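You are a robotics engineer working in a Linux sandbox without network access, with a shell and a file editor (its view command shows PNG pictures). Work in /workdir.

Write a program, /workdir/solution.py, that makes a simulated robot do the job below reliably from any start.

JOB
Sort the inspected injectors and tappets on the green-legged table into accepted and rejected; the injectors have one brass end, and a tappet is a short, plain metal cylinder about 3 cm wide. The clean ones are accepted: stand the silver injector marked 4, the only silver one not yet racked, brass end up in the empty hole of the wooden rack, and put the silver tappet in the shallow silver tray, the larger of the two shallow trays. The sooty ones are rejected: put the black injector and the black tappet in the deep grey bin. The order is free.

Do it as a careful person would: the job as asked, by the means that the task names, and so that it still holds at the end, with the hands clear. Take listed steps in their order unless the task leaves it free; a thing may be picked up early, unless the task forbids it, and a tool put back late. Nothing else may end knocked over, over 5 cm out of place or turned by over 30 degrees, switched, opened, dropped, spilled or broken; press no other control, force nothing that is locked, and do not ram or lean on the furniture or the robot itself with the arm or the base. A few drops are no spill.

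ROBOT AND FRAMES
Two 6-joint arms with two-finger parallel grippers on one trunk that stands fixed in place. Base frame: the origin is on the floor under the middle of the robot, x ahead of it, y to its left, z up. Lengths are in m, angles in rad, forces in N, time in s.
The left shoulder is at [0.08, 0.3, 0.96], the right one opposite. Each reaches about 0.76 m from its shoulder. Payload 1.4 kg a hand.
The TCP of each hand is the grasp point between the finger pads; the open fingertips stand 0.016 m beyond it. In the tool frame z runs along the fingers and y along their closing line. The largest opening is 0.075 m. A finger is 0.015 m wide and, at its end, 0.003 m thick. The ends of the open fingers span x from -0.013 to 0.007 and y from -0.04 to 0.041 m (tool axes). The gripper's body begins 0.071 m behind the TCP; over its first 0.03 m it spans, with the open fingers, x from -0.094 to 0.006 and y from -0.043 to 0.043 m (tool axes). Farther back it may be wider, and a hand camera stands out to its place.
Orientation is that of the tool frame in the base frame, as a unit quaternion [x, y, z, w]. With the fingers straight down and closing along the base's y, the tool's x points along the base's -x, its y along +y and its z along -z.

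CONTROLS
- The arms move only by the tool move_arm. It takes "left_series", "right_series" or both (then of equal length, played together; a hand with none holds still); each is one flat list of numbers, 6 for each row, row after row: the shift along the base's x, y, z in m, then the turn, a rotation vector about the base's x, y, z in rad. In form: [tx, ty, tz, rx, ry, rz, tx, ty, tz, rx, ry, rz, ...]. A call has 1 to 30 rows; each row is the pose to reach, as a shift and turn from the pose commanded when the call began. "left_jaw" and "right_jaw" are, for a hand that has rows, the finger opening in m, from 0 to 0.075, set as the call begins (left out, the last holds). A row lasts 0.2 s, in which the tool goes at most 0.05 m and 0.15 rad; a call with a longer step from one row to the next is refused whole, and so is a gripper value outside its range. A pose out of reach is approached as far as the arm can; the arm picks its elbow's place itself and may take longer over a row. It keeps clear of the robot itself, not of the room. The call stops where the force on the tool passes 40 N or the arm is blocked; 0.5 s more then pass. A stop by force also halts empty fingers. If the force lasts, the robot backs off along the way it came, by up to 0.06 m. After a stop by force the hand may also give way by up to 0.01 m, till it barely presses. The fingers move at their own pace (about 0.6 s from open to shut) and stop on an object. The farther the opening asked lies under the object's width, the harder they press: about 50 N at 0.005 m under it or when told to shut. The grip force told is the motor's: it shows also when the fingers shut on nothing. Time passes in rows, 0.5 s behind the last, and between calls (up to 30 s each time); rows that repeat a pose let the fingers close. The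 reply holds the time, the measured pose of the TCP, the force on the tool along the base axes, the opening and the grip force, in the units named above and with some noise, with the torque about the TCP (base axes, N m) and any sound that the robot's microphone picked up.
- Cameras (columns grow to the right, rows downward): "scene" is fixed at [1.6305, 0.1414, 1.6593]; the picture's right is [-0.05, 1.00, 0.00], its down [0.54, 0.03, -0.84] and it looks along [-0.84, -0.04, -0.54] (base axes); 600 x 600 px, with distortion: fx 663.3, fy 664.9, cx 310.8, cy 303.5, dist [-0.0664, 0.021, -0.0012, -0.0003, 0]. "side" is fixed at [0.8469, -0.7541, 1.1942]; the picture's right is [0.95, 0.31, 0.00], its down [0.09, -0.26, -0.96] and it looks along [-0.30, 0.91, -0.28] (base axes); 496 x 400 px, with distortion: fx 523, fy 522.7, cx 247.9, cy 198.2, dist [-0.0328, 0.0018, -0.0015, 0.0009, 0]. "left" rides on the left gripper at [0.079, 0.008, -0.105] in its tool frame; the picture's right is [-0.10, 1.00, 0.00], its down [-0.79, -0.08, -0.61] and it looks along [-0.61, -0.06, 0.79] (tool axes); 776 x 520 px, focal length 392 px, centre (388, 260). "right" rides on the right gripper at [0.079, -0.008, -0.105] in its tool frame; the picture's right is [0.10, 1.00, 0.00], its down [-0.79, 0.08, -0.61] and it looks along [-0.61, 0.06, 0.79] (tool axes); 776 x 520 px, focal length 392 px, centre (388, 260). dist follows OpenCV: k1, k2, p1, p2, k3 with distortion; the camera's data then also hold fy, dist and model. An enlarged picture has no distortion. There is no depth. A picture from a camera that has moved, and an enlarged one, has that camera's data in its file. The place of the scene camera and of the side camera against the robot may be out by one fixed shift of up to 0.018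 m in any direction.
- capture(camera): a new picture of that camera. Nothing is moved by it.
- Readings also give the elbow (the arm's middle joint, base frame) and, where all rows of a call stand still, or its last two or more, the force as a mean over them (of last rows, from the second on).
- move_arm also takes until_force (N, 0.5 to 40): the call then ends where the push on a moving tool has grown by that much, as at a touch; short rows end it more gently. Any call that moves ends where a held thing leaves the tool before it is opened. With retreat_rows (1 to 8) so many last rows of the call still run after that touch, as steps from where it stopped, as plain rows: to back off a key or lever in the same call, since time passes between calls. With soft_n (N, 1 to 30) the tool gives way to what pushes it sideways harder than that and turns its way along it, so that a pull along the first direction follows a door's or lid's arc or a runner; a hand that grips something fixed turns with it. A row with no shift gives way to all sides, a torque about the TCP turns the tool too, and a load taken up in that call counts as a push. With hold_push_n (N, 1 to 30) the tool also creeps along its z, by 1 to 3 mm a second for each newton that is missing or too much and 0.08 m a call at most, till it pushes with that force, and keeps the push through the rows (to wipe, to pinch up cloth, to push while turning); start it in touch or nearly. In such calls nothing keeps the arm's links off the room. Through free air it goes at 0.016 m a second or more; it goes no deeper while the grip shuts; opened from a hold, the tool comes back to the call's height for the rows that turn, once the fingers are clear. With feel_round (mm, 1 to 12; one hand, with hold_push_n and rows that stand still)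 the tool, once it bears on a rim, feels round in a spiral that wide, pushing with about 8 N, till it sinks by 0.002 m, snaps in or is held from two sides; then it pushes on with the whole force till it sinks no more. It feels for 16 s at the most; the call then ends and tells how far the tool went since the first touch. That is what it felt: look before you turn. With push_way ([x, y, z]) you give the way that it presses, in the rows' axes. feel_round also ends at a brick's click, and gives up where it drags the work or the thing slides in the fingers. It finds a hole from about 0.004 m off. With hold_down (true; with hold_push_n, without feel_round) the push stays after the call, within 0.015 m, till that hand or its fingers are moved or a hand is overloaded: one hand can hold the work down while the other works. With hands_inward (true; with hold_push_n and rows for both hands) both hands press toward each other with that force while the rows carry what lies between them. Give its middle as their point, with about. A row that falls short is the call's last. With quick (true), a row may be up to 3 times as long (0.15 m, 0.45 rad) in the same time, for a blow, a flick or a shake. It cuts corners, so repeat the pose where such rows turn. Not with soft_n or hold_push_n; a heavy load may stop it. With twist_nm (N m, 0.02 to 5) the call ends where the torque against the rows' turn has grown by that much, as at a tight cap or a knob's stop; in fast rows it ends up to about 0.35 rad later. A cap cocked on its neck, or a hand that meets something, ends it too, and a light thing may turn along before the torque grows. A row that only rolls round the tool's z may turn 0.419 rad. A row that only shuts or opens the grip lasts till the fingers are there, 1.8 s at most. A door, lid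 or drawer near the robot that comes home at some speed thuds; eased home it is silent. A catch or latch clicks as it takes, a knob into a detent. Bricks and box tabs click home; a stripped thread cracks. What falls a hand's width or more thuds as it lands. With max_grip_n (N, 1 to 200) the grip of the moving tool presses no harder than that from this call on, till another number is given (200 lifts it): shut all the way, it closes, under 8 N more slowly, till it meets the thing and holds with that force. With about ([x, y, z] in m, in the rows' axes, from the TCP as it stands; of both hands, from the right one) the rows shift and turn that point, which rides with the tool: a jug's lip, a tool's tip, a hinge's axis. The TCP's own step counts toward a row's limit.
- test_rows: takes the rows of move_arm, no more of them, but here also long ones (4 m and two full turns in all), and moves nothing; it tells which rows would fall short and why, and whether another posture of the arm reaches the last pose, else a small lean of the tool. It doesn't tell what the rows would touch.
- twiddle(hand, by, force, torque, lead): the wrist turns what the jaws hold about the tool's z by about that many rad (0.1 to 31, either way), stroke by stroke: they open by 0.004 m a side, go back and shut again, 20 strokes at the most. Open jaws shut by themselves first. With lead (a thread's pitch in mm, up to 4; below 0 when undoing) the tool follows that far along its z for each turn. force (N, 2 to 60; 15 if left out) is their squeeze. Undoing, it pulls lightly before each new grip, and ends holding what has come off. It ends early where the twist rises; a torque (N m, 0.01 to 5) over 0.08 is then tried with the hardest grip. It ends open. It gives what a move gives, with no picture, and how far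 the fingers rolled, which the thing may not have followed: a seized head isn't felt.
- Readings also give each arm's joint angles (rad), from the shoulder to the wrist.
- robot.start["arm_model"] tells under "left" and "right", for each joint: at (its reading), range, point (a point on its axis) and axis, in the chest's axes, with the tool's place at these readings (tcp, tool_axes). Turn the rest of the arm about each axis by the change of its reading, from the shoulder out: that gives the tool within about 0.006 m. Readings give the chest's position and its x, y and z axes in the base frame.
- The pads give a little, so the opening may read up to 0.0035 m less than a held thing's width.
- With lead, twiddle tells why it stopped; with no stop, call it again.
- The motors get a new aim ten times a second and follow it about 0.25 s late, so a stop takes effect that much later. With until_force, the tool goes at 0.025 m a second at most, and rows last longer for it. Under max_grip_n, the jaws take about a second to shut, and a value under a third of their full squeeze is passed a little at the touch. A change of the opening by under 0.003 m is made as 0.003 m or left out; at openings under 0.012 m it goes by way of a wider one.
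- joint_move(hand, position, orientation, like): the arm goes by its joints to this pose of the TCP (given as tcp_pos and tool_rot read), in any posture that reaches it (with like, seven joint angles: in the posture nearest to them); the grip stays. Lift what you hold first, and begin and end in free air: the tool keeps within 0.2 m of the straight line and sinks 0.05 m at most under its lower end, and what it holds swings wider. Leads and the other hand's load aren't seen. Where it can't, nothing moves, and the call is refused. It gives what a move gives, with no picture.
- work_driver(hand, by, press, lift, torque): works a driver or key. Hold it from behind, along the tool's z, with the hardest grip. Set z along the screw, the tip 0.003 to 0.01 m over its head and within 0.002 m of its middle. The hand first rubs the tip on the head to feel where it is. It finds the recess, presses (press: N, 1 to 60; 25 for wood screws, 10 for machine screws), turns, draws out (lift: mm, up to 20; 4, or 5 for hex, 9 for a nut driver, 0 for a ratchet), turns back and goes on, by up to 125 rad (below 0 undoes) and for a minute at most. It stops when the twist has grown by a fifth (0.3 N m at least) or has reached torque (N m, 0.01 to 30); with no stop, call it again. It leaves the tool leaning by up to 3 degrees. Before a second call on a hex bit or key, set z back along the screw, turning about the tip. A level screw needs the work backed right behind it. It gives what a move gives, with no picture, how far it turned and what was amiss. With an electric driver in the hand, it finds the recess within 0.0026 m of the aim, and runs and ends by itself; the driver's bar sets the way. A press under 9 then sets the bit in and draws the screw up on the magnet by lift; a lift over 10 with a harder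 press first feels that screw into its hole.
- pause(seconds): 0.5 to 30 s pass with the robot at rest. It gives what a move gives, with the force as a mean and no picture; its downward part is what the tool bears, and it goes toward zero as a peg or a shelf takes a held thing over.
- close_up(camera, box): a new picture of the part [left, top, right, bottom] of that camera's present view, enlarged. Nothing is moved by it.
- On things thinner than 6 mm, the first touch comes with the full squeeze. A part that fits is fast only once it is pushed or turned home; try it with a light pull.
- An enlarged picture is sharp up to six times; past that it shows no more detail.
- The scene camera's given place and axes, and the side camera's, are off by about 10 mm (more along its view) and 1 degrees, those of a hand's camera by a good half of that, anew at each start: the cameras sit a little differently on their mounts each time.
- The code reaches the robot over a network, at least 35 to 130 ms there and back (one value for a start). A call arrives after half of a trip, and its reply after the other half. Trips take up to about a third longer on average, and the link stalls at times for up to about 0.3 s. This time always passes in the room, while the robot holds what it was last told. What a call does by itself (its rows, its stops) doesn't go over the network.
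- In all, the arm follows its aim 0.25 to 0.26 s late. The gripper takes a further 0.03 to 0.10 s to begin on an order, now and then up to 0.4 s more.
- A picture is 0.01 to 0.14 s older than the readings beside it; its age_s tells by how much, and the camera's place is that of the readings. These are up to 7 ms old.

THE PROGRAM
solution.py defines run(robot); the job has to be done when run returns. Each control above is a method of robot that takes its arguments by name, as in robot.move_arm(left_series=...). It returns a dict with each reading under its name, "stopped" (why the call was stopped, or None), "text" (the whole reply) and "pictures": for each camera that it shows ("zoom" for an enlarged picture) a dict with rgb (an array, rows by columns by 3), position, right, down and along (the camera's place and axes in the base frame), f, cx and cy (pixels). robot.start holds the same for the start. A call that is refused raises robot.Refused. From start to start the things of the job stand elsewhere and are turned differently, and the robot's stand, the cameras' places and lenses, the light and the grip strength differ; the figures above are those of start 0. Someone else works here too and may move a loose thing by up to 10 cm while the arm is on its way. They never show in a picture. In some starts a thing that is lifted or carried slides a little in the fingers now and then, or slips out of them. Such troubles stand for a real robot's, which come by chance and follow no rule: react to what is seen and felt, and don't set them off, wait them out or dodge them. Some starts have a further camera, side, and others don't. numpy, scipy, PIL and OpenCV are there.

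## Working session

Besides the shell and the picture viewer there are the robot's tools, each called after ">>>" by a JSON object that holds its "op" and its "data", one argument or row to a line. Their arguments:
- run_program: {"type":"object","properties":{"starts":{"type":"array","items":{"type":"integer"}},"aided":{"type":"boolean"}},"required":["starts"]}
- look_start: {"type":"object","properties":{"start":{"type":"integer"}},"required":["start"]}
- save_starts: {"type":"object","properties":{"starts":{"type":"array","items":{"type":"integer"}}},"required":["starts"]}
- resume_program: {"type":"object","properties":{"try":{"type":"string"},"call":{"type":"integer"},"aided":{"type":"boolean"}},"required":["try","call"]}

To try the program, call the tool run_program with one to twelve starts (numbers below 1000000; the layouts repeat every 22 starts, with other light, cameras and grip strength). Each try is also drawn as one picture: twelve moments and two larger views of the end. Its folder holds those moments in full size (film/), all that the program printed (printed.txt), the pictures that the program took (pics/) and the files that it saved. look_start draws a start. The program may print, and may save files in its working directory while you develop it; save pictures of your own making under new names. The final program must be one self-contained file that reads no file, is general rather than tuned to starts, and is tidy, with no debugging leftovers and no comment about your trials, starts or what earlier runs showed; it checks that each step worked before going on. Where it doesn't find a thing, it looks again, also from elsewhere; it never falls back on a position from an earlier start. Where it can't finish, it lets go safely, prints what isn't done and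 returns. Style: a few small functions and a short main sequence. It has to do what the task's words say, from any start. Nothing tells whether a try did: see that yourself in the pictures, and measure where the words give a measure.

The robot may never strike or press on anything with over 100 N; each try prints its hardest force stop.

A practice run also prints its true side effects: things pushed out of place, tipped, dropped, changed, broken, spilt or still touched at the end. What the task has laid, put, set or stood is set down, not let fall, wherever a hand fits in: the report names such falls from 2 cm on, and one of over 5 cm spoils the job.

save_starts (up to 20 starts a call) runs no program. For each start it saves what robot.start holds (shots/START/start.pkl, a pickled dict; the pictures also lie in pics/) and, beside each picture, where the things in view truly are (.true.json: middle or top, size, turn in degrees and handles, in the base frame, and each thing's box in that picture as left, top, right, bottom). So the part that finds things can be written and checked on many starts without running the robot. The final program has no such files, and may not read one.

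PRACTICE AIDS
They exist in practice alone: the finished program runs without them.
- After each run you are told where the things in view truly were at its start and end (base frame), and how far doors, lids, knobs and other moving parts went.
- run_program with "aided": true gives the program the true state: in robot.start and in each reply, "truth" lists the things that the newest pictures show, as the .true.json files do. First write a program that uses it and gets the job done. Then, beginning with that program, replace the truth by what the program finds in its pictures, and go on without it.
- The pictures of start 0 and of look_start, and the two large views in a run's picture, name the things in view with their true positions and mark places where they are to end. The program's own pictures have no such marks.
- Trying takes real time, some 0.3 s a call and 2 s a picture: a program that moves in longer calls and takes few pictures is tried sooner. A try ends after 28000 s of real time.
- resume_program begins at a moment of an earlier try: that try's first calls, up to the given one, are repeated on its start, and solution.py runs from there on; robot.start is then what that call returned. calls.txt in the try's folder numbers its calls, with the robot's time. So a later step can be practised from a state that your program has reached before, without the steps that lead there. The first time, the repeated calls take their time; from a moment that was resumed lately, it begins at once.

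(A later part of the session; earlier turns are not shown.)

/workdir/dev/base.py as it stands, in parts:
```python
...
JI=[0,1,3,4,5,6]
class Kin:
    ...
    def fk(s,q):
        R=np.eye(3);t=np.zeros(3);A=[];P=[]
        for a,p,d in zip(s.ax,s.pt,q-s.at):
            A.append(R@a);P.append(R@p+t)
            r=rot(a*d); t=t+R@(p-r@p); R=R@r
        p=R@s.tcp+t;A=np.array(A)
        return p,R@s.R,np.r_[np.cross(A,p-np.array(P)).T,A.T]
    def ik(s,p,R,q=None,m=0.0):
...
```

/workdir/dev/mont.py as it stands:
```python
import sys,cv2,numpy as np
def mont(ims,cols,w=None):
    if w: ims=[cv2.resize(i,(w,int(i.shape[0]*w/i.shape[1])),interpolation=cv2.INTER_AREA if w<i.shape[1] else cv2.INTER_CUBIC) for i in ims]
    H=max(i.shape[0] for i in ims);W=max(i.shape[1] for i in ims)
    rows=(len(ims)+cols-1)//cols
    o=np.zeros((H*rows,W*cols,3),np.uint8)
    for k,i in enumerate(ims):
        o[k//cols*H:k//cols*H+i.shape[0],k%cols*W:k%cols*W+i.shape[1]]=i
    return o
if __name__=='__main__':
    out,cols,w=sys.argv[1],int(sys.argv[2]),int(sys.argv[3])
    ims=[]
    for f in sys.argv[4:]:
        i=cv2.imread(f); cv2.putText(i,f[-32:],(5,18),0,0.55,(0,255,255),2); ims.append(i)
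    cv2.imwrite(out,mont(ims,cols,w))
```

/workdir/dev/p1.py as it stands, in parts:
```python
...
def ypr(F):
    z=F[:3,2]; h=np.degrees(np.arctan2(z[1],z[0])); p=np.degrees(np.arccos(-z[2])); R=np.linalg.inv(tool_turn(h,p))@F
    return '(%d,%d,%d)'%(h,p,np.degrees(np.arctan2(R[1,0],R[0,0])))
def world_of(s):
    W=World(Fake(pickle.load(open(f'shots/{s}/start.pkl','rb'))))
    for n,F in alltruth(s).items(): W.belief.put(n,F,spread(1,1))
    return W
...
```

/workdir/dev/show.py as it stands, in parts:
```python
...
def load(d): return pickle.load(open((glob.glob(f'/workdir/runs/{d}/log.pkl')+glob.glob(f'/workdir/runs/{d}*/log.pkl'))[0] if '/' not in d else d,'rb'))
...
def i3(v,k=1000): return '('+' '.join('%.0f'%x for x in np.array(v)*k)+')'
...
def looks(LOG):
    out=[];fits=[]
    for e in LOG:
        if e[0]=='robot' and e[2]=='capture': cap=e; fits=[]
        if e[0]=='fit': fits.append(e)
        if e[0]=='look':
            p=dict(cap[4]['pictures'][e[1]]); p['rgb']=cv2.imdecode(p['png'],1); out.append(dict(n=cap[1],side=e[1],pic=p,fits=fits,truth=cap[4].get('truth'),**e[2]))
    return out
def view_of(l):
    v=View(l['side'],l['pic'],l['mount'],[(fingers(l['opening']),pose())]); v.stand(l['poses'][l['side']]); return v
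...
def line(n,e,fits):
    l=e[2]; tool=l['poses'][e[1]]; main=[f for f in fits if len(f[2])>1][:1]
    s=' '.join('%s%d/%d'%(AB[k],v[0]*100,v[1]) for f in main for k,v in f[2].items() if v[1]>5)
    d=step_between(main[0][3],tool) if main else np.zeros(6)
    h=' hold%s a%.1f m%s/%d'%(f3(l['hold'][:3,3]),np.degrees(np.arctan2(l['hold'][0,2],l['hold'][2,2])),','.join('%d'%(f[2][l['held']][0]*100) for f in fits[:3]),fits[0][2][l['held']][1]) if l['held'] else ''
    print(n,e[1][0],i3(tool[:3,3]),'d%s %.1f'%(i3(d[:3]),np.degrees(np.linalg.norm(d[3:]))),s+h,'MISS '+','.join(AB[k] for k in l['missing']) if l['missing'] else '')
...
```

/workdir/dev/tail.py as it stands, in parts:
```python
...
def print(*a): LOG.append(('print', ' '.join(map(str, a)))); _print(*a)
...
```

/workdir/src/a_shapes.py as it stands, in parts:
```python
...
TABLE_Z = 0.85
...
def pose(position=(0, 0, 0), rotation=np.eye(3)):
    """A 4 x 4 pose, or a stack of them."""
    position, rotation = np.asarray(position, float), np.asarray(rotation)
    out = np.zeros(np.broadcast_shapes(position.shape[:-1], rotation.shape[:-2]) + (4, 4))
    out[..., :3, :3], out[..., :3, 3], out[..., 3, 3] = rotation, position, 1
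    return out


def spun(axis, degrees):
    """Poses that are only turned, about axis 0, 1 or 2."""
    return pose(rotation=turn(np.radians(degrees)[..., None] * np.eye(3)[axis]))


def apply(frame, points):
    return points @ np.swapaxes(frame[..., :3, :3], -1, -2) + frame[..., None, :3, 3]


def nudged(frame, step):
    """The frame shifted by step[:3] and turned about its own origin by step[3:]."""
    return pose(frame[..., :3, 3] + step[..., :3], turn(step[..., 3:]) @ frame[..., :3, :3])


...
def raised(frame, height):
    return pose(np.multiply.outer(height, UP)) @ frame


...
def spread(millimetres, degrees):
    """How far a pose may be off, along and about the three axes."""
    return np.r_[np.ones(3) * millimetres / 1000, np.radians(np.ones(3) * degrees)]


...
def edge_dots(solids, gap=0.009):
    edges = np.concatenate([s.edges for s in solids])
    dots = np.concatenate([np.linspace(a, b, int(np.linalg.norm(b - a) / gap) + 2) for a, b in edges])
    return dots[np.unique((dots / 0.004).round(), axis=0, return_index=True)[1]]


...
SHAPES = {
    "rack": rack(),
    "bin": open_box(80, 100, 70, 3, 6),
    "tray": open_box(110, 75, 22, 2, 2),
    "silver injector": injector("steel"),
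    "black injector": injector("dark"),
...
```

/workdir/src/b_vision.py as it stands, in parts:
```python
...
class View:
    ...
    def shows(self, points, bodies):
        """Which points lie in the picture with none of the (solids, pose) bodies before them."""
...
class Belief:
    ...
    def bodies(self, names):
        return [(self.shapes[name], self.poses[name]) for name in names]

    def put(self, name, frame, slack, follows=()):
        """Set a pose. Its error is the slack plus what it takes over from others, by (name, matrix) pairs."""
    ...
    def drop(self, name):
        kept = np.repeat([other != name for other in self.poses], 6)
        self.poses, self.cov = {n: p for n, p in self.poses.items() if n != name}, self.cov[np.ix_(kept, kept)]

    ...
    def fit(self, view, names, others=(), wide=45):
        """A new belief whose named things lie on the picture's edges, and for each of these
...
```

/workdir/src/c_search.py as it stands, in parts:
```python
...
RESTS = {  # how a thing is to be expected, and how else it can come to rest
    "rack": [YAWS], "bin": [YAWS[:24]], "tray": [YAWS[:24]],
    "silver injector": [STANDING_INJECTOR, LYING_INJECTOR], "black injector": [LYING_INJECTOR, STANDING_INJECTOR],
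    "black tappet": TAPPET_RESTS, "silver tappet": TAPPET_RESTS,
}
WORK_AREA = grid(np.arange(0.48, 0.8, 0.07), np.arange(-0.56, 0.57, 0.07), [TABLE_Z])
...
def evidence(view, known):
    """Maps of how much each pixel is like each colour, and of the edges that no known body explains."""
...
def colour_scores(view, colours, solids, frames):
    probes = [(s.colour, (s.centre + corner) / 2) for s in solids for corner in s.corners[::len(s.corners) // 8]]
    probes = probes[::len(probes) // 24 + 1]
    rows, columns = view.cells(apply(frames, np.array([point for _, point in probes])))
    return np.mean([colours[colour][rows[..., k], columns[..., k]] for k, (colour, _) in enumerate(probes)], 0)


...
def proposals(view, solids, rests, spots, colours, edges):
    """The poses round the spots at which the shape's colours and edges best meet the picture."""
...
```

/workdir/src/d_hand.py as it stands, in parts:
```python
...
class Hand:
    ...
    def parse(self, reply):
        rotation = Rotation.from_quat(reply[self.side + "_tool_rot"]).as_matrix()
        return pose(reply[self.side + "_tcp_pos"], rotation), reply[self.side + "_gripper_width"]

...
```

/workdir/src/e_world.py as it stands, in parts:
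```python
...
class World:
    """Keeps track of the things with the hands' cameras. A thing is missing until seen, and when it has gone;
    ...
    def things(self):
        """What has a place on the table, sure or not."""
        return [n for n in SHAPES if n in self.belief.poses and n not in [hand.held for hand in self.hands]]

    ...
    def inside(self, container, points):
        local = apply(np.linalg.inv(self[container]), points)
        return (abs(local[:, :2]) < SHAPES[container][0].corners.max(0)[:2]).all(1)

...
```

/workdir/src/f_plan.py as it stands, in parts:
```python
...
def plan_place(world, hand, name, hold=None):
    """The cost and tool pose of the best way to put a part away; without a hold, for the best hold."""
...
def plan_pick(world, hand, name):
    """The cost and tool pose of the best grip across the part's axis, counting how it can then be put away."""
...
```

View /workdir/out/m.png

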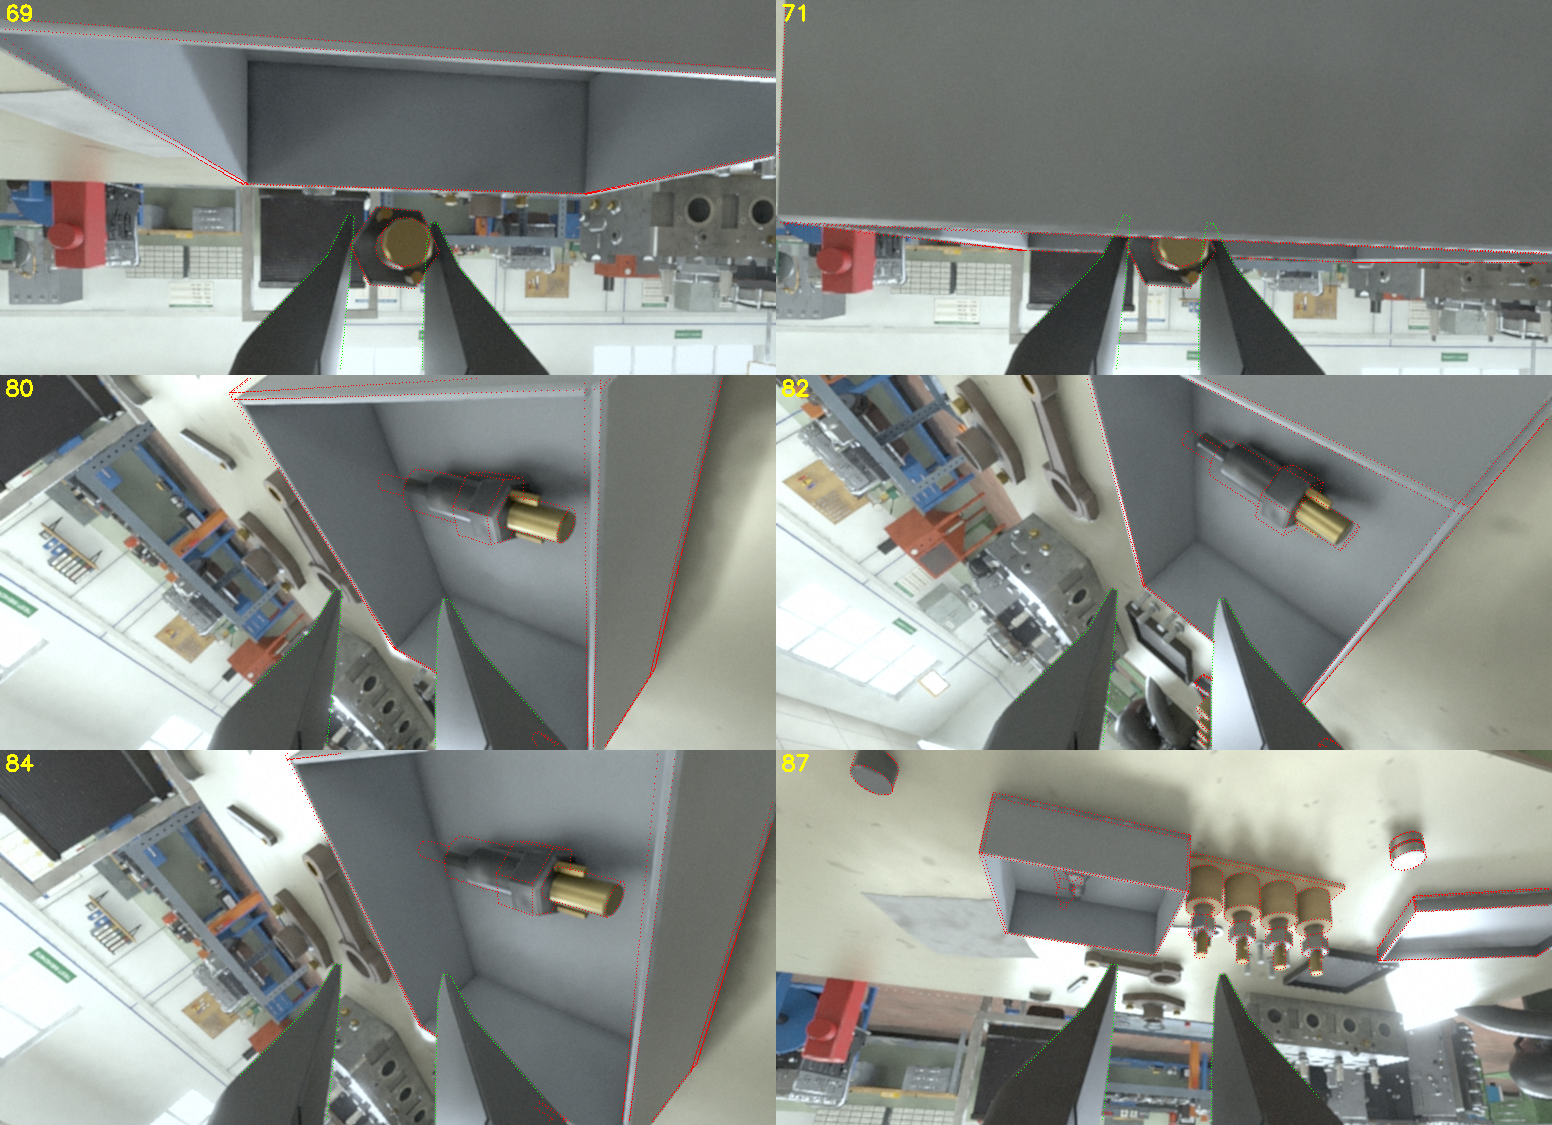

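```bash
cd /workdir/dev && cat lib.py | head -60; cat rp.py; cat p1.py
```

```text
import sys,pickle,glob,json,time,os
os.environ['OMP_NUM_THREADS']=os.environ['OPENBLAS_NUM_THREADS']='1'
sys.path.insert(0,'/workdir/dev')
from mont import mont
for _f in sorted(glob.glob('/workdir/src/[a-y]_*.py')): exec(compile(open(_f).read(),_f,'exec'))
np.set_printoptions(linewidth=200,suppress=True,precision=1)
NAMES={'diesel injector':'silver injector','sooty injector':'black injector','bucket tappet':'silver tappet','sooty tappet':'black tappet','parts bin':'bin','tappet tray':'tray','injector rack':'rack'}
def truth_poses(*lists):
    o={}
    for L in lists:
      for t in L or []:
        if t['name']=='injector rack fourth hole' and 'rack' not in o: o['rack']=pose([t['top'][0],t['top'][1]+.072,.85],turn([0,0,-np.pi/2]))
        if t['name'] not in NAMES or (t['name']=='diesel injector' and t['centre'][2]>0.905): continue
        n=NAMES[t['name']];c=np.array(t['centre']);y=np.radians(t['yaw'])
        if n=='black injector':
            R=turn([0,0,y])@turn([0,np.radians(85.2),0]); o[n]=pose(np.r_[c[:2],.8627]+R[:,2]*.0165,R)
        elif n=='silver injector': o[n]=pose([c[0],c[1],.919],turn([0,0,y+np.pi/2]))
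        else: o[n]=pose([c[0],c[1],.85+.0123*('tappet' in n)],turn([0,0,y]))
    return o
def draw(view,rgb,bodies,scale=1,col=(0,0,255),im=None):
    if im is None: im=cv2.resize(np.ascontiguousarray((255*(rgb[:375,:,::-1]/255)**.7).astype(np.uint8)),None,fx=scale,fy=scale,interpolation=cv2.INTER_CUBIC)
    if bodies:
        p,_,_=view.outline(bodies,spacing=3/scale)
        for u in (view.project(p)+.5)*scale-.5: cv2.circle(im,(int(round(u[0])),int(round(u[1]))),0,col,-1)
    return im
"replay the estimator on a logged run: rp.py RUN lo hi"
from show import *
import lib
def replay(d,lo=0,hi=9999,verbose=True,each=None):
    LOG=load(d); st=dict(LOG[0][1]); s=int(sorted(glob.glob(f'/workdir/runs/{d}*'))[0].split('start')[-1])
    st['pictures']=dict(pickle.load(open(f'/workdir/shots/{s}/start.pkl','rb'))['pictures']) if 'pics' not in st else {c:{**p,'rgb':cv2.imdecode(p['png'],1)} for c,p in st['pics'].items()}
    class R:
        start=st
        def capture(s,camera): return {'pictures':{camera:s.pic}}
    r=R(); W=World(r); H={h.side:h for h in W.hands}; fits=[]; fit0=Belief.fit; out=[]
    def fit(b,view,names,*a,**k):
        x=fit0(b,view,names,*a,**k); fits.append(('fit',view.side,x[1],b.poses[view.side])); return x
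    Belief.fit=fit; name=None
    for e in LOG:
        if e[0]=='call' and e[1]=='pick': name=e[2][2]
        if e[0]!='robot': continue
        if e[1]>hi: break
        if e[2]=='move_arm':
            h=H['left' if 'left_series' in e[3] else 'right']; jaw=e[3].get(h.side+'_jaw')
            if h.held and jaw: F=h.frame@h.hold; W.belief.put(W.lose(h),F,spread(4,8))
            h.follow(e[4])
            if h.held and h.opening<.012: W.lose(h)
            if jaw==0 and .021<h.opening<.034 and name in W.belief.poses:
                hold=np.linalg.inv(h.frame)@W[name]; h.held=name; h.hold=pose(hold[:3,3]*[1,0,1],swing(hold[:3,2],unit(hold[:3,2]*[1,0,1]))@hold[:3,:3])
        if e[2]=='capture':
            h=H[e[3]['camera']]; r.pic=dict(e[4]['pictures'][h.side]); r.pic['rgb']=cv2.imdecode(r.pic['png'],1); fits.clear(); W.look(h)
            l=dict(n=e[1],side=h.side,pic=r.pic,poses=W.belief.poses,missing=set(W.missing),held=h.held,hold=h.hold,mount=h.mount,opening=h.opening); out.append(l)
            if verbose and e[1]>=lo: line(e[1],('look',h.side,l),fits)
            if each: each(W,h,l)
    Belief.fit=fit0
    return W,out
if __name__=='__main__':
    W,out=replay(sys.argv[1],int(sys.argv[2]),int(sys.argv[3])); print({h.side:i3(step_between(pose(),W[h.joints])) for h in W.hands},W.stowed,{AB[n]:i3(W[n][:3,3])+'%.2f'%W[n][2,2] for n in W.things()})
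    if len(sys.argv)>4: L={l['n']:l for l in out}; cv2.imwrite('/workdir/out/m.png',mont([overlay(L[int(n)]) for n in sys.argv[4:]],2,600))
from lib import *
class Fake:
    def __init__(s,st): s.start=st
def alltruth(s):
    L=[]
    for f in glob.glob(f'shots/{s}/pics/*.true.json'):
        d=json.load(open(f)); L.append([v for v in d.values() if isinstance(v,list)][-1] if isinstance(d,dict) else d)
    return truth_poses(*L)
def ypr(F):
    z=F[:3,2]; h=np.degrees(np.arctan2(z[1],z[0])); p=np.degrees(np.arccos(-z[2])); R=np.linalg.inv(tool_turn(h,p))@F
    return '(%d,%d,%d)'%(h,p,np.degrees(np.arctan2(R[1,0],R[0,0])))
def world_of(s):
    W=World(Fake(pickle.load(open(f'shots/{s}/start.pkl','rb'))))
    for n,F in alltruth(s).items(): W.belief.put(n,F,spread(1,1))
    return W
if __name__=='__main__':
  for s in map(int,sys.argv[1:]):
    W=world_of(s); out='%2d'%s; t=time.time()
    for n in TARGETS:
        for h in W.hands:
            c,g=plan_pick(W,h,n)
            if c<25:
                hold=np.linalg.inv(g)@W[n]; c2,p=plan_place(W,h,n,hold); out+=' |%s%s%s %.1f %.1f %s'%(n[0],n.split()[1][0],h.side[0].upper(),c,c2,ypr(g))+(ypr(p)+'f%.0f'%((p@hold)[2,3]*1000-869) if n[0]=='b' else '')
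    print(out,'%.0fs'%(time.time()-t),flush=True)
```

```bash
cd /workdir/dev && cat > at.py <<'EOF'
"world_at(run, n): the world as logged after look n"
from show import *
def world_at(d,n):
    LOG=load(d); st=dict(LOG[0][1]); st['pictures']={c:{**p,'rgb':cv2.imdecode(p['png'],1)} for c,p in st['pics'].items()}
    class R:
        start=st
        def capture(s,camera): return {'pictures':{camera:s.pic}}
    W=World(R()); L=looks(LOG); l=[x for x in L if x['n']==n][0]; W.robot.pic=l['pic']
    W.belief.poses,W.belief.cov,W.missing,W.stowed=dict(l['poses']),l['cov'].copy(),set(l['missing']),set(l['stowed'])
    for h in W.hands:
        rs=[e[4] for e in LOG if e[0]=='robot' and e[1]<=n and e[2]=='move_arm' and h.side+'_series' in e[3]]
        h.reading,h.opening=h.parse(rs[-1])
    h=[h for h in W.hands if h.side==l['side']][0]; h.held,h.hold=l['held'],l['hold']
    return W,h,l
EOF
cat > s1.py <<'EOF'
from at import *
for n in (80,82,84):
    W,h,l=world_at('010_start27',n); name='black injector'; W.tumbled.add(name); view=view_of(l)
    others=[x for x in W.things() if x not in W.missing and x!=name]; known=W.belief.bodies(others); solids=SHAPES[name]; spots=WORK_AREA.copy(); spots[W.inside('bin',spots),2]+=.006
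    colours,edges=evidence(view,known); ims=[]
    print(n,'bin',i3(W['bin'][:3,3]),'BI',i3(W[name][:3,3]))
    for frame in proposals(view,solids,np.concatenate(RESTS[name]),spots,colours,edges):
        b=copy.copy(W.belief); b.put(name,frame,spread((100,100,.3),(.2,.2,15))); b,sc=b.fit(view,[name],known,2); f=b.poses[name]
        print('  ',i3(frame[:3,3]),i3(f[:3,3]),i3(f[:3,2],100),sc[name],'vis %.2f'%view.shows(apply(f,edge_dots(solids)),known).mean(),'col %.2f'%colour_scores(view,colours,solids,f))
    cv2.imwrite(f'/workdir/out/e{n}.png',np.vstack([np.uint8(255*edges.max(0)),np.uint8(255*colours['dark']),np.uint8(255*colours['warm'])]))
EOF
python s1.py
```

```text
80 bin (737 -200 850) BI (725 -225 879)
   (728 -218 870) (728 -217 870) (-100 1 8) (np.float64(0.29795021371743113), np.int64(194)) vis 1.00 col 0.87
   (725 -218 870) (728 -217 870) (-100 1 8) (np.float64(0.29751390280182827), np.int64(194)) vis 1.00 col 0.87
   (728 -218 870) (728 -217 870) (-100 1 8) (np.float64(0.2990491611441386), np.int64(194)) vis 1.00 col 0.87
   (738 103 864) (738 103 864) (-38 -92 8) (0, 0) vis 0.00 col 0.78
   (725 -220 870) (729 -218 870) (-99 7 8) (np.float64(0.2858237433679325), np.int64(194)) vis 1.00 col 0.86
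   (725 -222 870) (727 -218 870) (-100 -5 8) (np.float64(0.2610810828332456), np.int64(193)) vis 1.00 col 0.89
82 bin (737 -200 850) BI (725 -225 879)
   (728 -218 870) (728 -217 870) (-100 -2 8) (np.float64(0.3568270323706455), np.int64(183)) vis 1.00 col 0.84
   (730 -220 870) (728 -217 870) (-100 -1 8) (np.float64(0.35148172064141914), np.int64(182)) vis 1.00 col 0.85
   (725 -225 870) (728 -221 870) (-99 -8 8) (np.float64(0.2694345349850862), np.int64(184)) vis 1.00 col 0.84
   (725 -225 870) (728 -221 870) (-99 -8 8) (np.float64(0.2694345349850862), np.int64(184)) vis 1.00 col 0.84
   (725 -225 870) (729 -219 870) (-99 8 8) (np.float64(0.24304625808551747), np.int64(186)) vis 1.00 col 0.84
   (585 123 864) (580 134 864) (-63 77 8) (np.float64(0.2649155855178833), np.int64(16)) vis 0.15 col 0.67
84 bin (737 -200 850) BI (725 -225 879)
   (728 -215 870) (729 -216 870) (-100 2 8) (np.float64(0.29280473718691113), np.int64(199)) vis 1.00 col 0.83
   (725 -215 870) (729 -216 870) (-100 2 8) (np.float64(0.2852758282992109), np.int64(199)) vis 1.00 col 0.83
   (728 -218 870) (729 -216 870) (-100 2 8) (np.float64(0.2940034866333008), np.int64(200)) vis 1.00 col 0.83
   (725 -222 870) (726 -218 870) (-100 -5 8) (np.float64(0.2847834432066368), np.int64(203)) vis 1.00 col 0.88
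   (725 -222 870) (726 -218 870) (-100 -5 8) (np.float64(0.2847834432066368), np.int64(203)) vis 1.00 col 0.88
   (725 -215 870) (726 -216 870) (-100 1 8) (np.float64(0.30776652723255726), np.int64(202)) vis 1.00 col 0.86
```

```bash
cd /workdir && cat > dev/p2.py <<'EOF'
from p1 import *
W=world_of(int(sys.argv[1])); n='silver injector'
for n2 in ('black injector',): W.belief.drop(n2)
for h in W.hands:
    r=plan_place(W,h,n); print(h.side,'%.1f'%r[0],ypr(r[1]))
    print('  by pitch',[(p,round(float(plan_place(W,h,n,spun(1,p-180))[0]),1)) for p in (50,55,60,65,70,75,79)])
for x,y in ((.52,-.3),(.52,-.15),(.52,0),(.58,-.05)):
    out=''
    for yaw in range(0,360,30):
        W.belief.put(n,pose((x,y,TABLE_Z))@raised(spun(2,yaw)@spun(1,85.2),.0141),spread(1,1))
        c=[plan_pick(W,h,n)[0] for h in W.hands]; out+=' %d:%d%s'%(yaw,min(c),'RL'[np.argmin(c)])
    print(x,y,out,flush=True)
EOF
python dev/p2.py 2
```

```text
right 5.6 (6,69,0)
  by pitch [(50, 30.4), (55, 14.0), (60, 7.4), (65, 6.2), (70, 5.6), (75, 6.5), (79, 8.5)]
left 7.4 (-11,72,0)
  by pitch [(50, 53.6), (55, 30.2), (60, 16.0), (65, 9.3), (70, 7.6), (75, 7.5), (79, 8.3)]
0.52 -0.3  0:62R 30:28R 60:7R 90:5R 120:6R 150:131R 180:157L 210:131R 240:6R 270:5R 300:7R 330:27R
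0.52 -0.15  0:80R 30:82L 60:26R 90:7R 120:5R 150:47R 180:78L 210:38L 240:75R 270:5R 300:6R 330:20R
0.52 0  0:119L 30:32L 60:12L 90:17L 120:13R 150:6R 180:122R 210:8L 240:14L 270:14R 300:10R 330:36R
0.58 -0.05  0:295R 30:94L 60:39L 90:30L 120:17R 150:20R 180:123L 210:23L 240:47L 270:11R 300:29R 330:106R
```

```bash
cd /workdir/dev && cat > s2.py <<'EOF'
from show import *
for l in looks(load(sys.argv[1])):
    P=l['poses']
    if 'bin' in P and l['n']>=int(sys.argv[2]): print(l['n'],i3(P['bin'][:2,3]),'%.1f'%np.degrees(np.arctan2(P['bin'][1,0],P['bin'][0,0])),i3(P['rack'][:2,3]),end=' | ')
EOF
python s2.py 010_start19 78; echo; python show.py 010_start19 v 139 165 | cut -c1-150
```

```text
78 (759 -208) -1.0 (739 -0) | 83 (757 -208) -0.7 (739 -0) | 85 (757 -208) -0.7 (739 -0) | 88 (757 -208) -0.8 (739 -0) | 89 (756 -208) -0.8 (739 -0) | 90 (756 -208) -0.8 (739 -0) | 91 (756 -209) -0.8 (739 -0) | 93 (756 -209) -0.7 (739 -0) | 96 (757 -209) -0.6 (739 -0) | 98 (757 -209) -0.5 (739 -0) | 100 (757 -209) -0.4 (739 -0) | 105 (757 -209) -0.3 (739 -0) | 108 (757 -209) -0.3 (739 -0) | 111 (757 -209) -0.2 (739 -1) | 113 (757 -209) -0.1 (739 -0) | 119 (757 -209) 0.1 (739 -0) | 129 (757 -209) 0.2 (739 -0) | 132 (757 -209) 0.8 (739 -0) | 134 (757 -209) 0.8 (739 -0) | 136 (757 -209) 0.8 (739 -0) | 138 (757 -209) 0.8 (739 -0) | 141 (757 -209) 0.9 (739 -0) | 144 (757 -209) 0.7 (739 -0) | 150 (757 -209) 0.7 (739 -0) | 157 (756 -209) 1.1 (739 -0) | 159 (756 -209) 1.1 (739 -1) | 161 (756 -209) 1.1 (739 -0) | 
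139   jaw 0.0 -> 0.0302 55.3 
140    go (580 -321 899) 19,46,-1 err (-5.4 0.8 -11.8) F (3 -0 -5) w30.2
141 r (574 -320 886) d(-0 -0 -1) 0.2 ra56/320 bi44/331 tr46/157 SI31/32 ST37/33 hold(4.2 0.1 2.4) a140.7 m54,61,61/136 
141 == put ['right']
141 == survey []
141    plan_place r BI 10.4 (750 -199 891) 10,58,8
142    go (574 -320 955) 20,44,0 err (0.8 -0.4 -0.8) F (1 -0 -4) w30.2
143    go (750 -199 971) 10,63,7 err (2.2 -3.1 -3.1) F (-0 -1 -2) w29.9
144 r (752 -199 960) d(-0 4 -8) 0.9 bi60/959 SI33/85 BT21/62 hold(4.4 0.1 3.0) a140.3 m41,57,61/137 
145    go (749 -199 932) 10,57,8 err (-0.2 -0.6 -16.2) F (0 0 -0) w29.6
146    go (749 -199 932) 10,57,8 err (-1.6 -0.2 -20.0) F (-3 -0 -4) w29.6
147    go (749 -199 932) 10,57,8 err (1.4 1.8 1.5) F (11 1 -2) w29.6
148    go (749 -199 932) 10,57,8 err (0.1 -0.8 -0.6) F (15 2 -1) w29.6
149    go (749 -199 932) 10,57,8 err (-1.2 0.0 1.3) F (16 1 -2) w29.6
150 r (745 -198 933) d(-3 2 -0) 0.5 bi49/210 SI45/86 hold(4.9 0.1 3.4) a140.5 m22,46,46/72 
151    go (749 -200 892) 10,57,8 err (1.3 -0.2 15.7) F (0 0 -0) w29.6
152    go (749 -200 892) 10,57,8 err (0.0 -0.2 0.4) F (-2 -1 -1) w29.6
153   jaw 0.04 -> 0.0397 0.0 
154    go (751 -200 945) 10,59,7 err (3.7 0.1 4.6) F (10 1 -0) w39.7
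155    go (751 -200 945) 10,59,7 err (2.0 -1.0 8.6) F (-6 -1 -3) w39.7
156    go (722 -218 975) 14,56,-48 err (0.1 3.8 -1.5) F (9 0 1) w39.7
157 r (729 -217 977) d(7 -2 4) 0.8 ra46/120 bi56/881 tr62/33 SI49/75 BI11/209 BT15/83 MISS BI
158    go (712 -214 970) 0,56,-34 err (-1.7 0.8 -2.6) F (-2 -1 -2) w39.7
159 r (710 -215 969) d(-0 -2 1) 0.2 ra48/188 bi59/804 SI45/113 BI7/137 BT17/144 MISS BI
160    go (728 -214 984) 14,56,-59 err (2.2 0.6 7.0) F (2 0 2) w39.7
161 r (729 -212 991) d(-1 1 0) 0.5 ra40/101 bi60/904 tr60/9 SI40/45 BI13/231 BT57/53 
163    go (460 -160 1110) 8,35,0 err (-2.7 0.9 0.4) F (-4 -2 -5) w39.7
163 PRINT silver injector: in the rack
163 PRINT black injector: in the bin
163 PRINT black tappet: in the bin
163 PRINT silver tappet: in the tray
```

```bash
cd /workdir/dev && python s2.py 010_start19 0 | cut -c1-900; echo; cat j2.py; sed -n 1,60p base.py
```

```text
4 (762 -171) 4.8 (720 33) | 6 (770 -201) 0.6 (743 6) | 9 (764 -207) -0.6 (740 1) | 11 (762 -207) -0.5 (739 0) | 13 (762 -207) -0.6 (739 1) | 16 (762 -207) -0.6 (739 1) | 20 (762 -207) -0.6 (739 0) | 24 (761 -206) -1.0 (741 1) | 28 (761 -207) -1.2 (741 0) | 31 (761 -206) -1.0 (740 1) | 33 (760 -206) -1.0 (740 1) | 44 (758 -207) -1.1 (737 0) | 48 (758 -207) -0.9 (737 0) | 51 (758 -207) -0.9 (738 -0) | 53 (758 -208) -1.0 (738 -0) | 55 (758 -208) -1.0 (738 -0) | 59 (758 -208) -1.1 (738 -0) | 63 (758 -208) -1.1 (738 -1) | 66 (758 -208) -1.0 (738 -1) | 72 (758 -208) -1.0 (738 -0) | 78 (759 -208) -1.0 (739 -0) | 83 (757 -208) -0.7 (739 -0) | 85 (757 -208) -0.7 (739 -0) | 88 (757 -208) -0.8 (739 -0) | 89 (756 -208) -0.8 (739 -0) | 90 (756 -208) -0.8 (739 -0) | 91 (756 -209) -0.8 (739 -0) | 93 (756 -209) -0.7 (739 -0) | 96 (757 -209) -0.6 (739 -0) | 98 (757 -209) -0.5 (739 -0) | 100 (757 -209) -0

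from show import *
from base import Kin,JI
from scipy.optimize import least_squares
def moves(LOG,side):
    st=LOG[0][1]; K=Kin(st['arm_model'][side])
    def P(r): return pose(r[side+'_tcp_pos'],Rotation.from_quat(r[side+'_tool_rot']).as_matrix())
    cmd=P(st); qo=np.array(st[side+'_joint angles'])[JI]; qc=qo; M=[]; fe=[]
    for e in LOG:
        if e[0]=='robot' and e[2]=='move_arm' and side+'_series' in e[3]:
            r=e[4]; rows=np.array(e[3][side+'_series']).reshape(-1,6); Q=[qc]
            for row in rows:
                c=nudged(cmd,row); x=K.ik(c[:3,3],c[:3,:3],Q[-1]); Q.append(Q[-1] if x is None else x)
            cmd=c; qc=Q[-1]; q=np.array(r[side+'_joint angles'])[JI]; fe.append(K.fk(q)[0]-P(r)[:3,3]); q=K.ik(P(r)[:3,3],P(r)[:3,:3],q)
            if r['stopped']: cmd=P(r); qc=q
            M.append((e[1],np.diff(Q,axis=0),q-qo,K.fk(q)[2],bool(r['stopped']),r[side+'_gripper_width'])); qo=q
    return M,np.array(fe)
def sim(M,b):
    lag=np.zeros(6); E=[]
    for n,D,dq,J,stop,w in M:
        l=lag
        for d in D: l=np.clip(l+d,-b,b)
        pred=D.sum(0)-(l-lag); E.append((J@(dq-pred))[:3]*(not stop)); lag=np.clip(lag+D.sum(0)-dq,-b,b)
    return np.array(E)*1000
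if __name__=='__main__':
  M,fe=moves(load(sys.argv[1]),'right'); print('fk err',abs(fe).max(0)*1000)
  E0=sim(M,np.zeros(6)); r=least_squares(lambda b:sim(M,b/1000).ravel(),np.ones(6)*8,bounds=(0,40),loss='soft_l1',f_scale=3,diff_step=.05); E=sim(M,r.x/1000)
  print('b',r.x,'rms0',np.sqrt((E0**2).mean(0)),'rms',np.sqrt((E**2).mean(0)),'med',np.median(abs(E0),0),np.median(abs(E),0))
  print(' '.join('%d:%.0f/%.0f'%(m[0],a[2],b[2]) for m,a,b in zip(M,E0,E) if abs(a[2])>8 or abs(b[2])>6))
import numpy as np, pickle
from scipy.spatial.transform import Rotation as Rot
def rot(v): return Rot.from_rotvec(v).as_matrix()
def rv(R): return Rot.from_matrix(R).as_rotvec()
DOWN=np.diag([-1.,1,-1])
def tool(yaw,pitch,roll=0):
    yaw,pitch,roll=np.radians([yaw,pitch,roll])
    return rot([0,0,yaw])@rot([0,-pitch,0])@DOWN@rot([0,0,roll])
JI=[0,1,3,4,5,6]
class Kin:
    def __init__(s,m,chest=(0,0,.96)):
        k=JI
        s.at=np.array(m['at'])[k]; s.rng=np.array(m['range'])[k]; s.pt=np.array(m['point'])[k]+chest; s.ax=np.array(m['axis'])[k]
        s.ax/=np.linalg.norm(s.ax,axis=1)[:,None]
        s.tcp=np.array(m['tcp'])+chest; s.R=Rot.from_matrix(np.array(m['tool_axes']).T).as_matrix()
    def fk(s,q):
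        R=np.eye(3);t=np.zeros(3);A=[];P=[]
        for a,p,d in zip(s.ax,s.pt,q-s.at):
            A.append(R@a);P.append(R@p+t)
            r=rot(a*d); t=t+R@(p-r@p); R=R@r
        p=R@s.tcp+t;A=np.array(A)
        return p,R@s.R,np.r_[np.cross(A,p-np.array(P)).T,A.T]
    def ik(s,p,R,q=None,m=0.0):
        q=s.at.copy() if q is None else q.copy()
        W=np.array([1,1,1,.3,.3,.3])
        for i in range(60):
            pp,RR,J=s.fk(q)
            e=np.r_[p-pp,rv(R@RR.T)]*W
            if np.linalg.norm(e)<1e-5: return q
            J=J*W[:,None]
            dq=np.linalg.solve(J.T@J+1e-5*np.eye(6),J.T@e)
            q=np.clip(q+dq*min(1,0.4/abs(dq).max()),s.rng[:,0]+m,s.rng[:,1]-m)
        return None
LOG=[];MOV=[]
class Arm:
    def __init__(s,robot,side):
        s.robot=robot;s.side=side;s.read(robot.start);s.K=Kin(robot.start['arm_model'][side])
        s.cp,s.cR=s.p.copy(),s.R.copy()
    def read(s,r):
        s.r=r;s.p=np.array(r[s.side+'_tcp_pos']);s.R=Rot.from_quat(r[s.side+'_tool_rot']).as_matrix();s.q=np.array(r[s.side+'_joint angles'])[JI]
    def cmd(s,p,R,n=None,tag='',**kw):
        d=np.r_[p-s.cp,rv(R@s.cR.T)]
        n=n or int(min(30,max(2,np.ceil(max(np.linalg.norm(d[:3])/0.025,np.linalg.norm(d[3:])/0.085)))))
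        t=np.arange(1,n+1)/n; t=0.5-0.5*np.cos(np.pi*t)
        r=s.robot.move_arm(**{s.side+'_series':np.outer(t,d).ravel().tolist()},**kw)
        s.read(r); s.cp,s.cR=np.array(p),R
        MOV.append(dict(side=s.side,tag=tag,cp=s.cp,cR=R,r={k:v for k,v in r.items() if k not in('pictures','text')}))
    def go(s,p,R,**kw): s.cmd(s.cp+p-s.p,R@s.R.T@s.cR,**kw)
    def snap(s,tag,truth=None):
        r=s.robot.capture(camera=s.side)
        LOG.append(dict(tag=tag,side=s.side,pic=r['pictures'][s.side],p=s.p,R=s.R,q=s.q,w=s.r[s.side+'_gripper_width'],truth=s.robot.start.get('truth'),now=r.get('truth')))
def zoom_on(robot,cam,X,half):
    p=robot.start['pictures'][cam]
    d=X-p['position'];z=d@p['along'];uv=np.array([p['cx']+p['f']*(d@p['right'])/z,p['cy']+p['f']*(d@p['down'])/z]);h=half*p['f']/z
    return robot.close_up(camera=cam,box=[int(max(0,uv[0]-h)),int(max(0,uv[1]-h)),int(uv[0]+h),int(uv[1]+h)])['pictures']['zoom']
```

```bash
cd /workdir/dev && cat > j3.py <<'EOF'
from show import *
from base import Kin,JI
def moves(LOG,side):
    st=LOG[0][1]; K=Kin(st['arm_model'][side])
    def P(r): return pose(r[side+'_tcp_pos'],Rotation.from_quat(r[side+'_tool_rot']).as_matrix())
    cmd=P(st); qo=np.array(st[side+'_joint angles'])[JI]; qc=qo=K.ik(cmd[:3,3],cmd[:3,:3],qo); M=[]; reset=0
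    for e in LOG:
        if e[0]=='robot' and e[2]=='move_arm' and side+'_series' in e[3]:
            r=e[4]; rows=np.array(e[3][side+'_series']).reshape(-1,6); Q=[qc]
            for row in rows:
                c=nudged(cmd,row); x=K.ik(c[:3,3],c[:3,:3],Q[-1]); Q.append(Q[-1] if x is None else x)
            cmd=c; qc=Q[-1]; q=np.array(r[side+'_joint angles'])[JI]; q=K.ik(P(r)[:3,3],P(r)[:3,:3],q)
            odd=bool(r['stopped']) or any('reach' in k for k in r); reset+=odd
            if q is None: q=np.array(r[side+'_joint angles'])[JI]
            if r['stopped']: cmd=P(r); qc=q
            M.append(dict(n=e[1],Q=np.array(Q),q=q,qo=qo,J=K.fk(q)[2],reset=reset,odd=odd,w=r[side+'_gripper_width'],grip=r[side+'_finger_force'],F=r[side+'_force'],Mo=r[side+'_moment'],P=P(r))); qo=q
    return M
if __name__=='__main__':
    D={}
    for d in sorted(glob.glob('/workdir/runs/01*_start*/log.pkl')+glob.glob('/workdir/runs/008*/log.pkl')):
        L=load(d)
        for side in ('right','left'): D[d.split('/')[-2],side]=moves(L,side)
    pickle.dump(D,open('/workdir/out/moves.pkl','wb'))
EOF
time python j3.py; cat > j4.py <<'EOF'
from show import *
D=pickle.load(open('/workdir/out/moves.pkl','rb')); ims=[]
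for key in [k for k in D if k[1]=='right' and k[0][:3]=='010']:
    M=[m for m in D[key] if m['reset']==0]; row=[]
    for j in range(6):
        im=np.full((140,260,3),255,np.uint8); cv2.line(im,(0,70),(260,70),(200,200,200)); cv2.line(im,(0,0),(0,140),(0,0,0))
        for y in (-40,-20,20,40): cv2.line(im,(0,70+int(y*1.5)),(260,70+int(y*1.5)),(235,235,235))
        for m in M:
            dq=m['q'][j]-m['qo'][j]; lag=m['Q'][-1,j]-m['q'][j]; d=np.diff(m['Q'][:,j]); last=d[-3:].sum()
            col=(0,0,255) if dq>.01 and last>0 else (255,0,0) if dq<-.01 and last<0 else (170,170,170)
            x=abs(m['J'][2,j]) if j in (1,2,3) else np.hypot(m['P'][0,3]-.06,m['P'][1,3]+.3)
            cv2.circle(im,(int(x*340),int(70-lag*1500)),2,col,-1 if m['grip']<20 else 1)
        cv2.putText(im,key[0][4:]+' j%d'%j,(3,12),0,.4,(0,0,0)); row.append(im)
    ims.append(np.hstack(row))
cv2.imwrite('/workdir/out/m.png',np.vstack(ims))
EOF
python j4.py
```

```text
real	0m19.478s
user	0m18.994s
sys	0m0.244s
```

View /workdir/out/m.png

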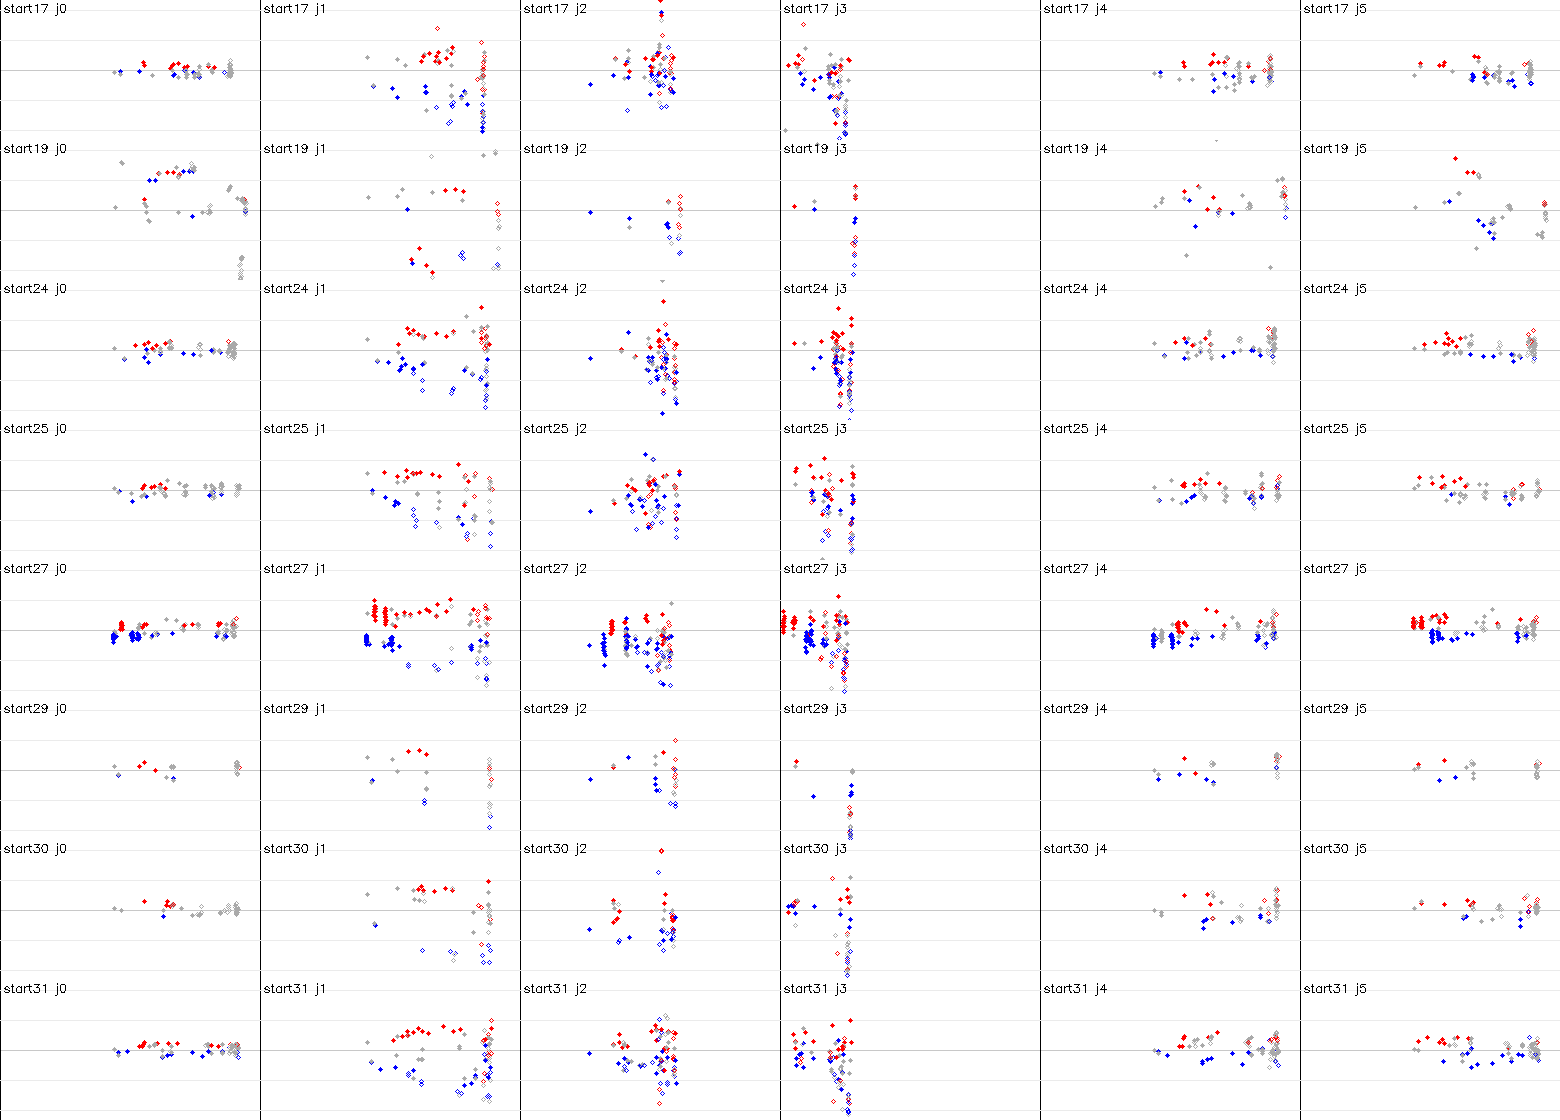

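```bash
cd /workdir/dev && cat > j5.py <<'EOF'
from show import *
from scipy.optimize import least_squares
D=pickle.load(open('/workdir/out/moves.pkl','rb'))
keys=[k for k in D if k[0][:3]=='010' and '27' not in k[0] or k[0][:3]=='008' and k[0][-2:] not in('19',)]
def sim(M,x):
    lag=np.zeros(6); E=[]; held=0
    for m in M:
        lev=abs(m['J'][2]); h=float(m['grip']>20 and m['w']>.015); b=x[:6].copy(); b[1]+=x[6]*(lev[1]-.5); b[2]+=x[7]*(lev[2]-.35); b[1:4]+=h*x[8]*lev[1:4]; b=np.maximum(b,0)/1000
        Dq=np.diff(m['Q'],axis=0); dq=m['q']-m['qo']; l=lag+(h-held)*x[9]*m['J'][2]*[0,1,1,x[10],0,0]/1000*-1; l0=l; held=h
        for d in Dq: l=np.clip(l+d,-b,b)
        pred=Dq.sum(0)-(l-l0); ok=not m['odd'] and abs(Dq).sum()>1e-4
        E.append((m['J']@(dq-pred))[:3]*ok); lag=np.clip(l+x[11]*(pred-dq),-b,b)
    return np.array(E)*1000
def allE(x): return np.concatenate([sim(D[k],x) for k in keys])
def rep(x):
    E=allE(x); E=E[abs(E).sum(1)>0]; print(x.round(1),'rms',np.sqrt((E**2).mean(0)),'med',np.median(abs(E),0),'p95',np.percentile(abs(E),95,axis=0),len(E),flush=True)
x0=np.array([5,14,9,6,8,4,0,0,0,0,1,1.]); rep(x0*0); rep(x0)
for free in ([0,1,2,3,4,5],[0,1,2,3,4,5,6,7],[0,1,2,3,4,5,6,7,11],range(12)):
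    free=list(free)
    def f(v): x=x0.copy(); x[free]=v-100; return allE(x).ravel()
    r=least_squares(f,x0[free]+100,loss='soft_l1',f_scale=3,diff_step=.002,max_nfev=12); x=x0.copy(); x[free]=r.x-100; rep(x)
EOF
time python j5.py
```

```text
[0. 0. 0. 0. 0. 0. 0. 0. 0. 0. 0. 0.] rms [13.1  5.1 12.5] med [1.4 1.1 4.5] p95 [ 7.6  4.2 22. ] 1007
[ 5. 14.  9.  6.  8.  4.  0.  0.  0.  0.  1.  1.] rms [12.8  5.1  9.9] med [1.  0.8 2.5] p95 [ 6.7  3.2 15.6] 1007
[ 2.9 13.8  9.1  5.7  4.9  5.3  0.   0.   0.   0.   1.   1. ] rms [12.8  5.   9.9] med [1.  0.7 2.5] p95 [ 6.6  2.9 15.6] 1007
[ 2.9 12.4  8.7  4.   4.9  3.3 22.  -0.5  0.   0.   1.   1. ] rms [12.8  5.   9.8] med [1.  0.7 2.3] p95 [ 6.5  2.9 15.8] 1007
[ 2.5 12.6  7.4  4.9  4.   5.7 22.2  0.1  0.   0.   1.   0.4] rms [12.8  4.9  9.6] med [0.9 0.6 1.9] p95 [ 6.9  2.7 14.6] 1007
[ 2.4 11.5  6.9  5.1  3.9  5.8 20.9  1.2  3.7 18.8  1.7  0.3] rms [12.8  4.9  9.3] med [0.9 0.7 1.8] p95 [ 6.4  2.5 12.4] 1007
real	0m23.736s
user	0m23.636s
sys	0m0.036s
```

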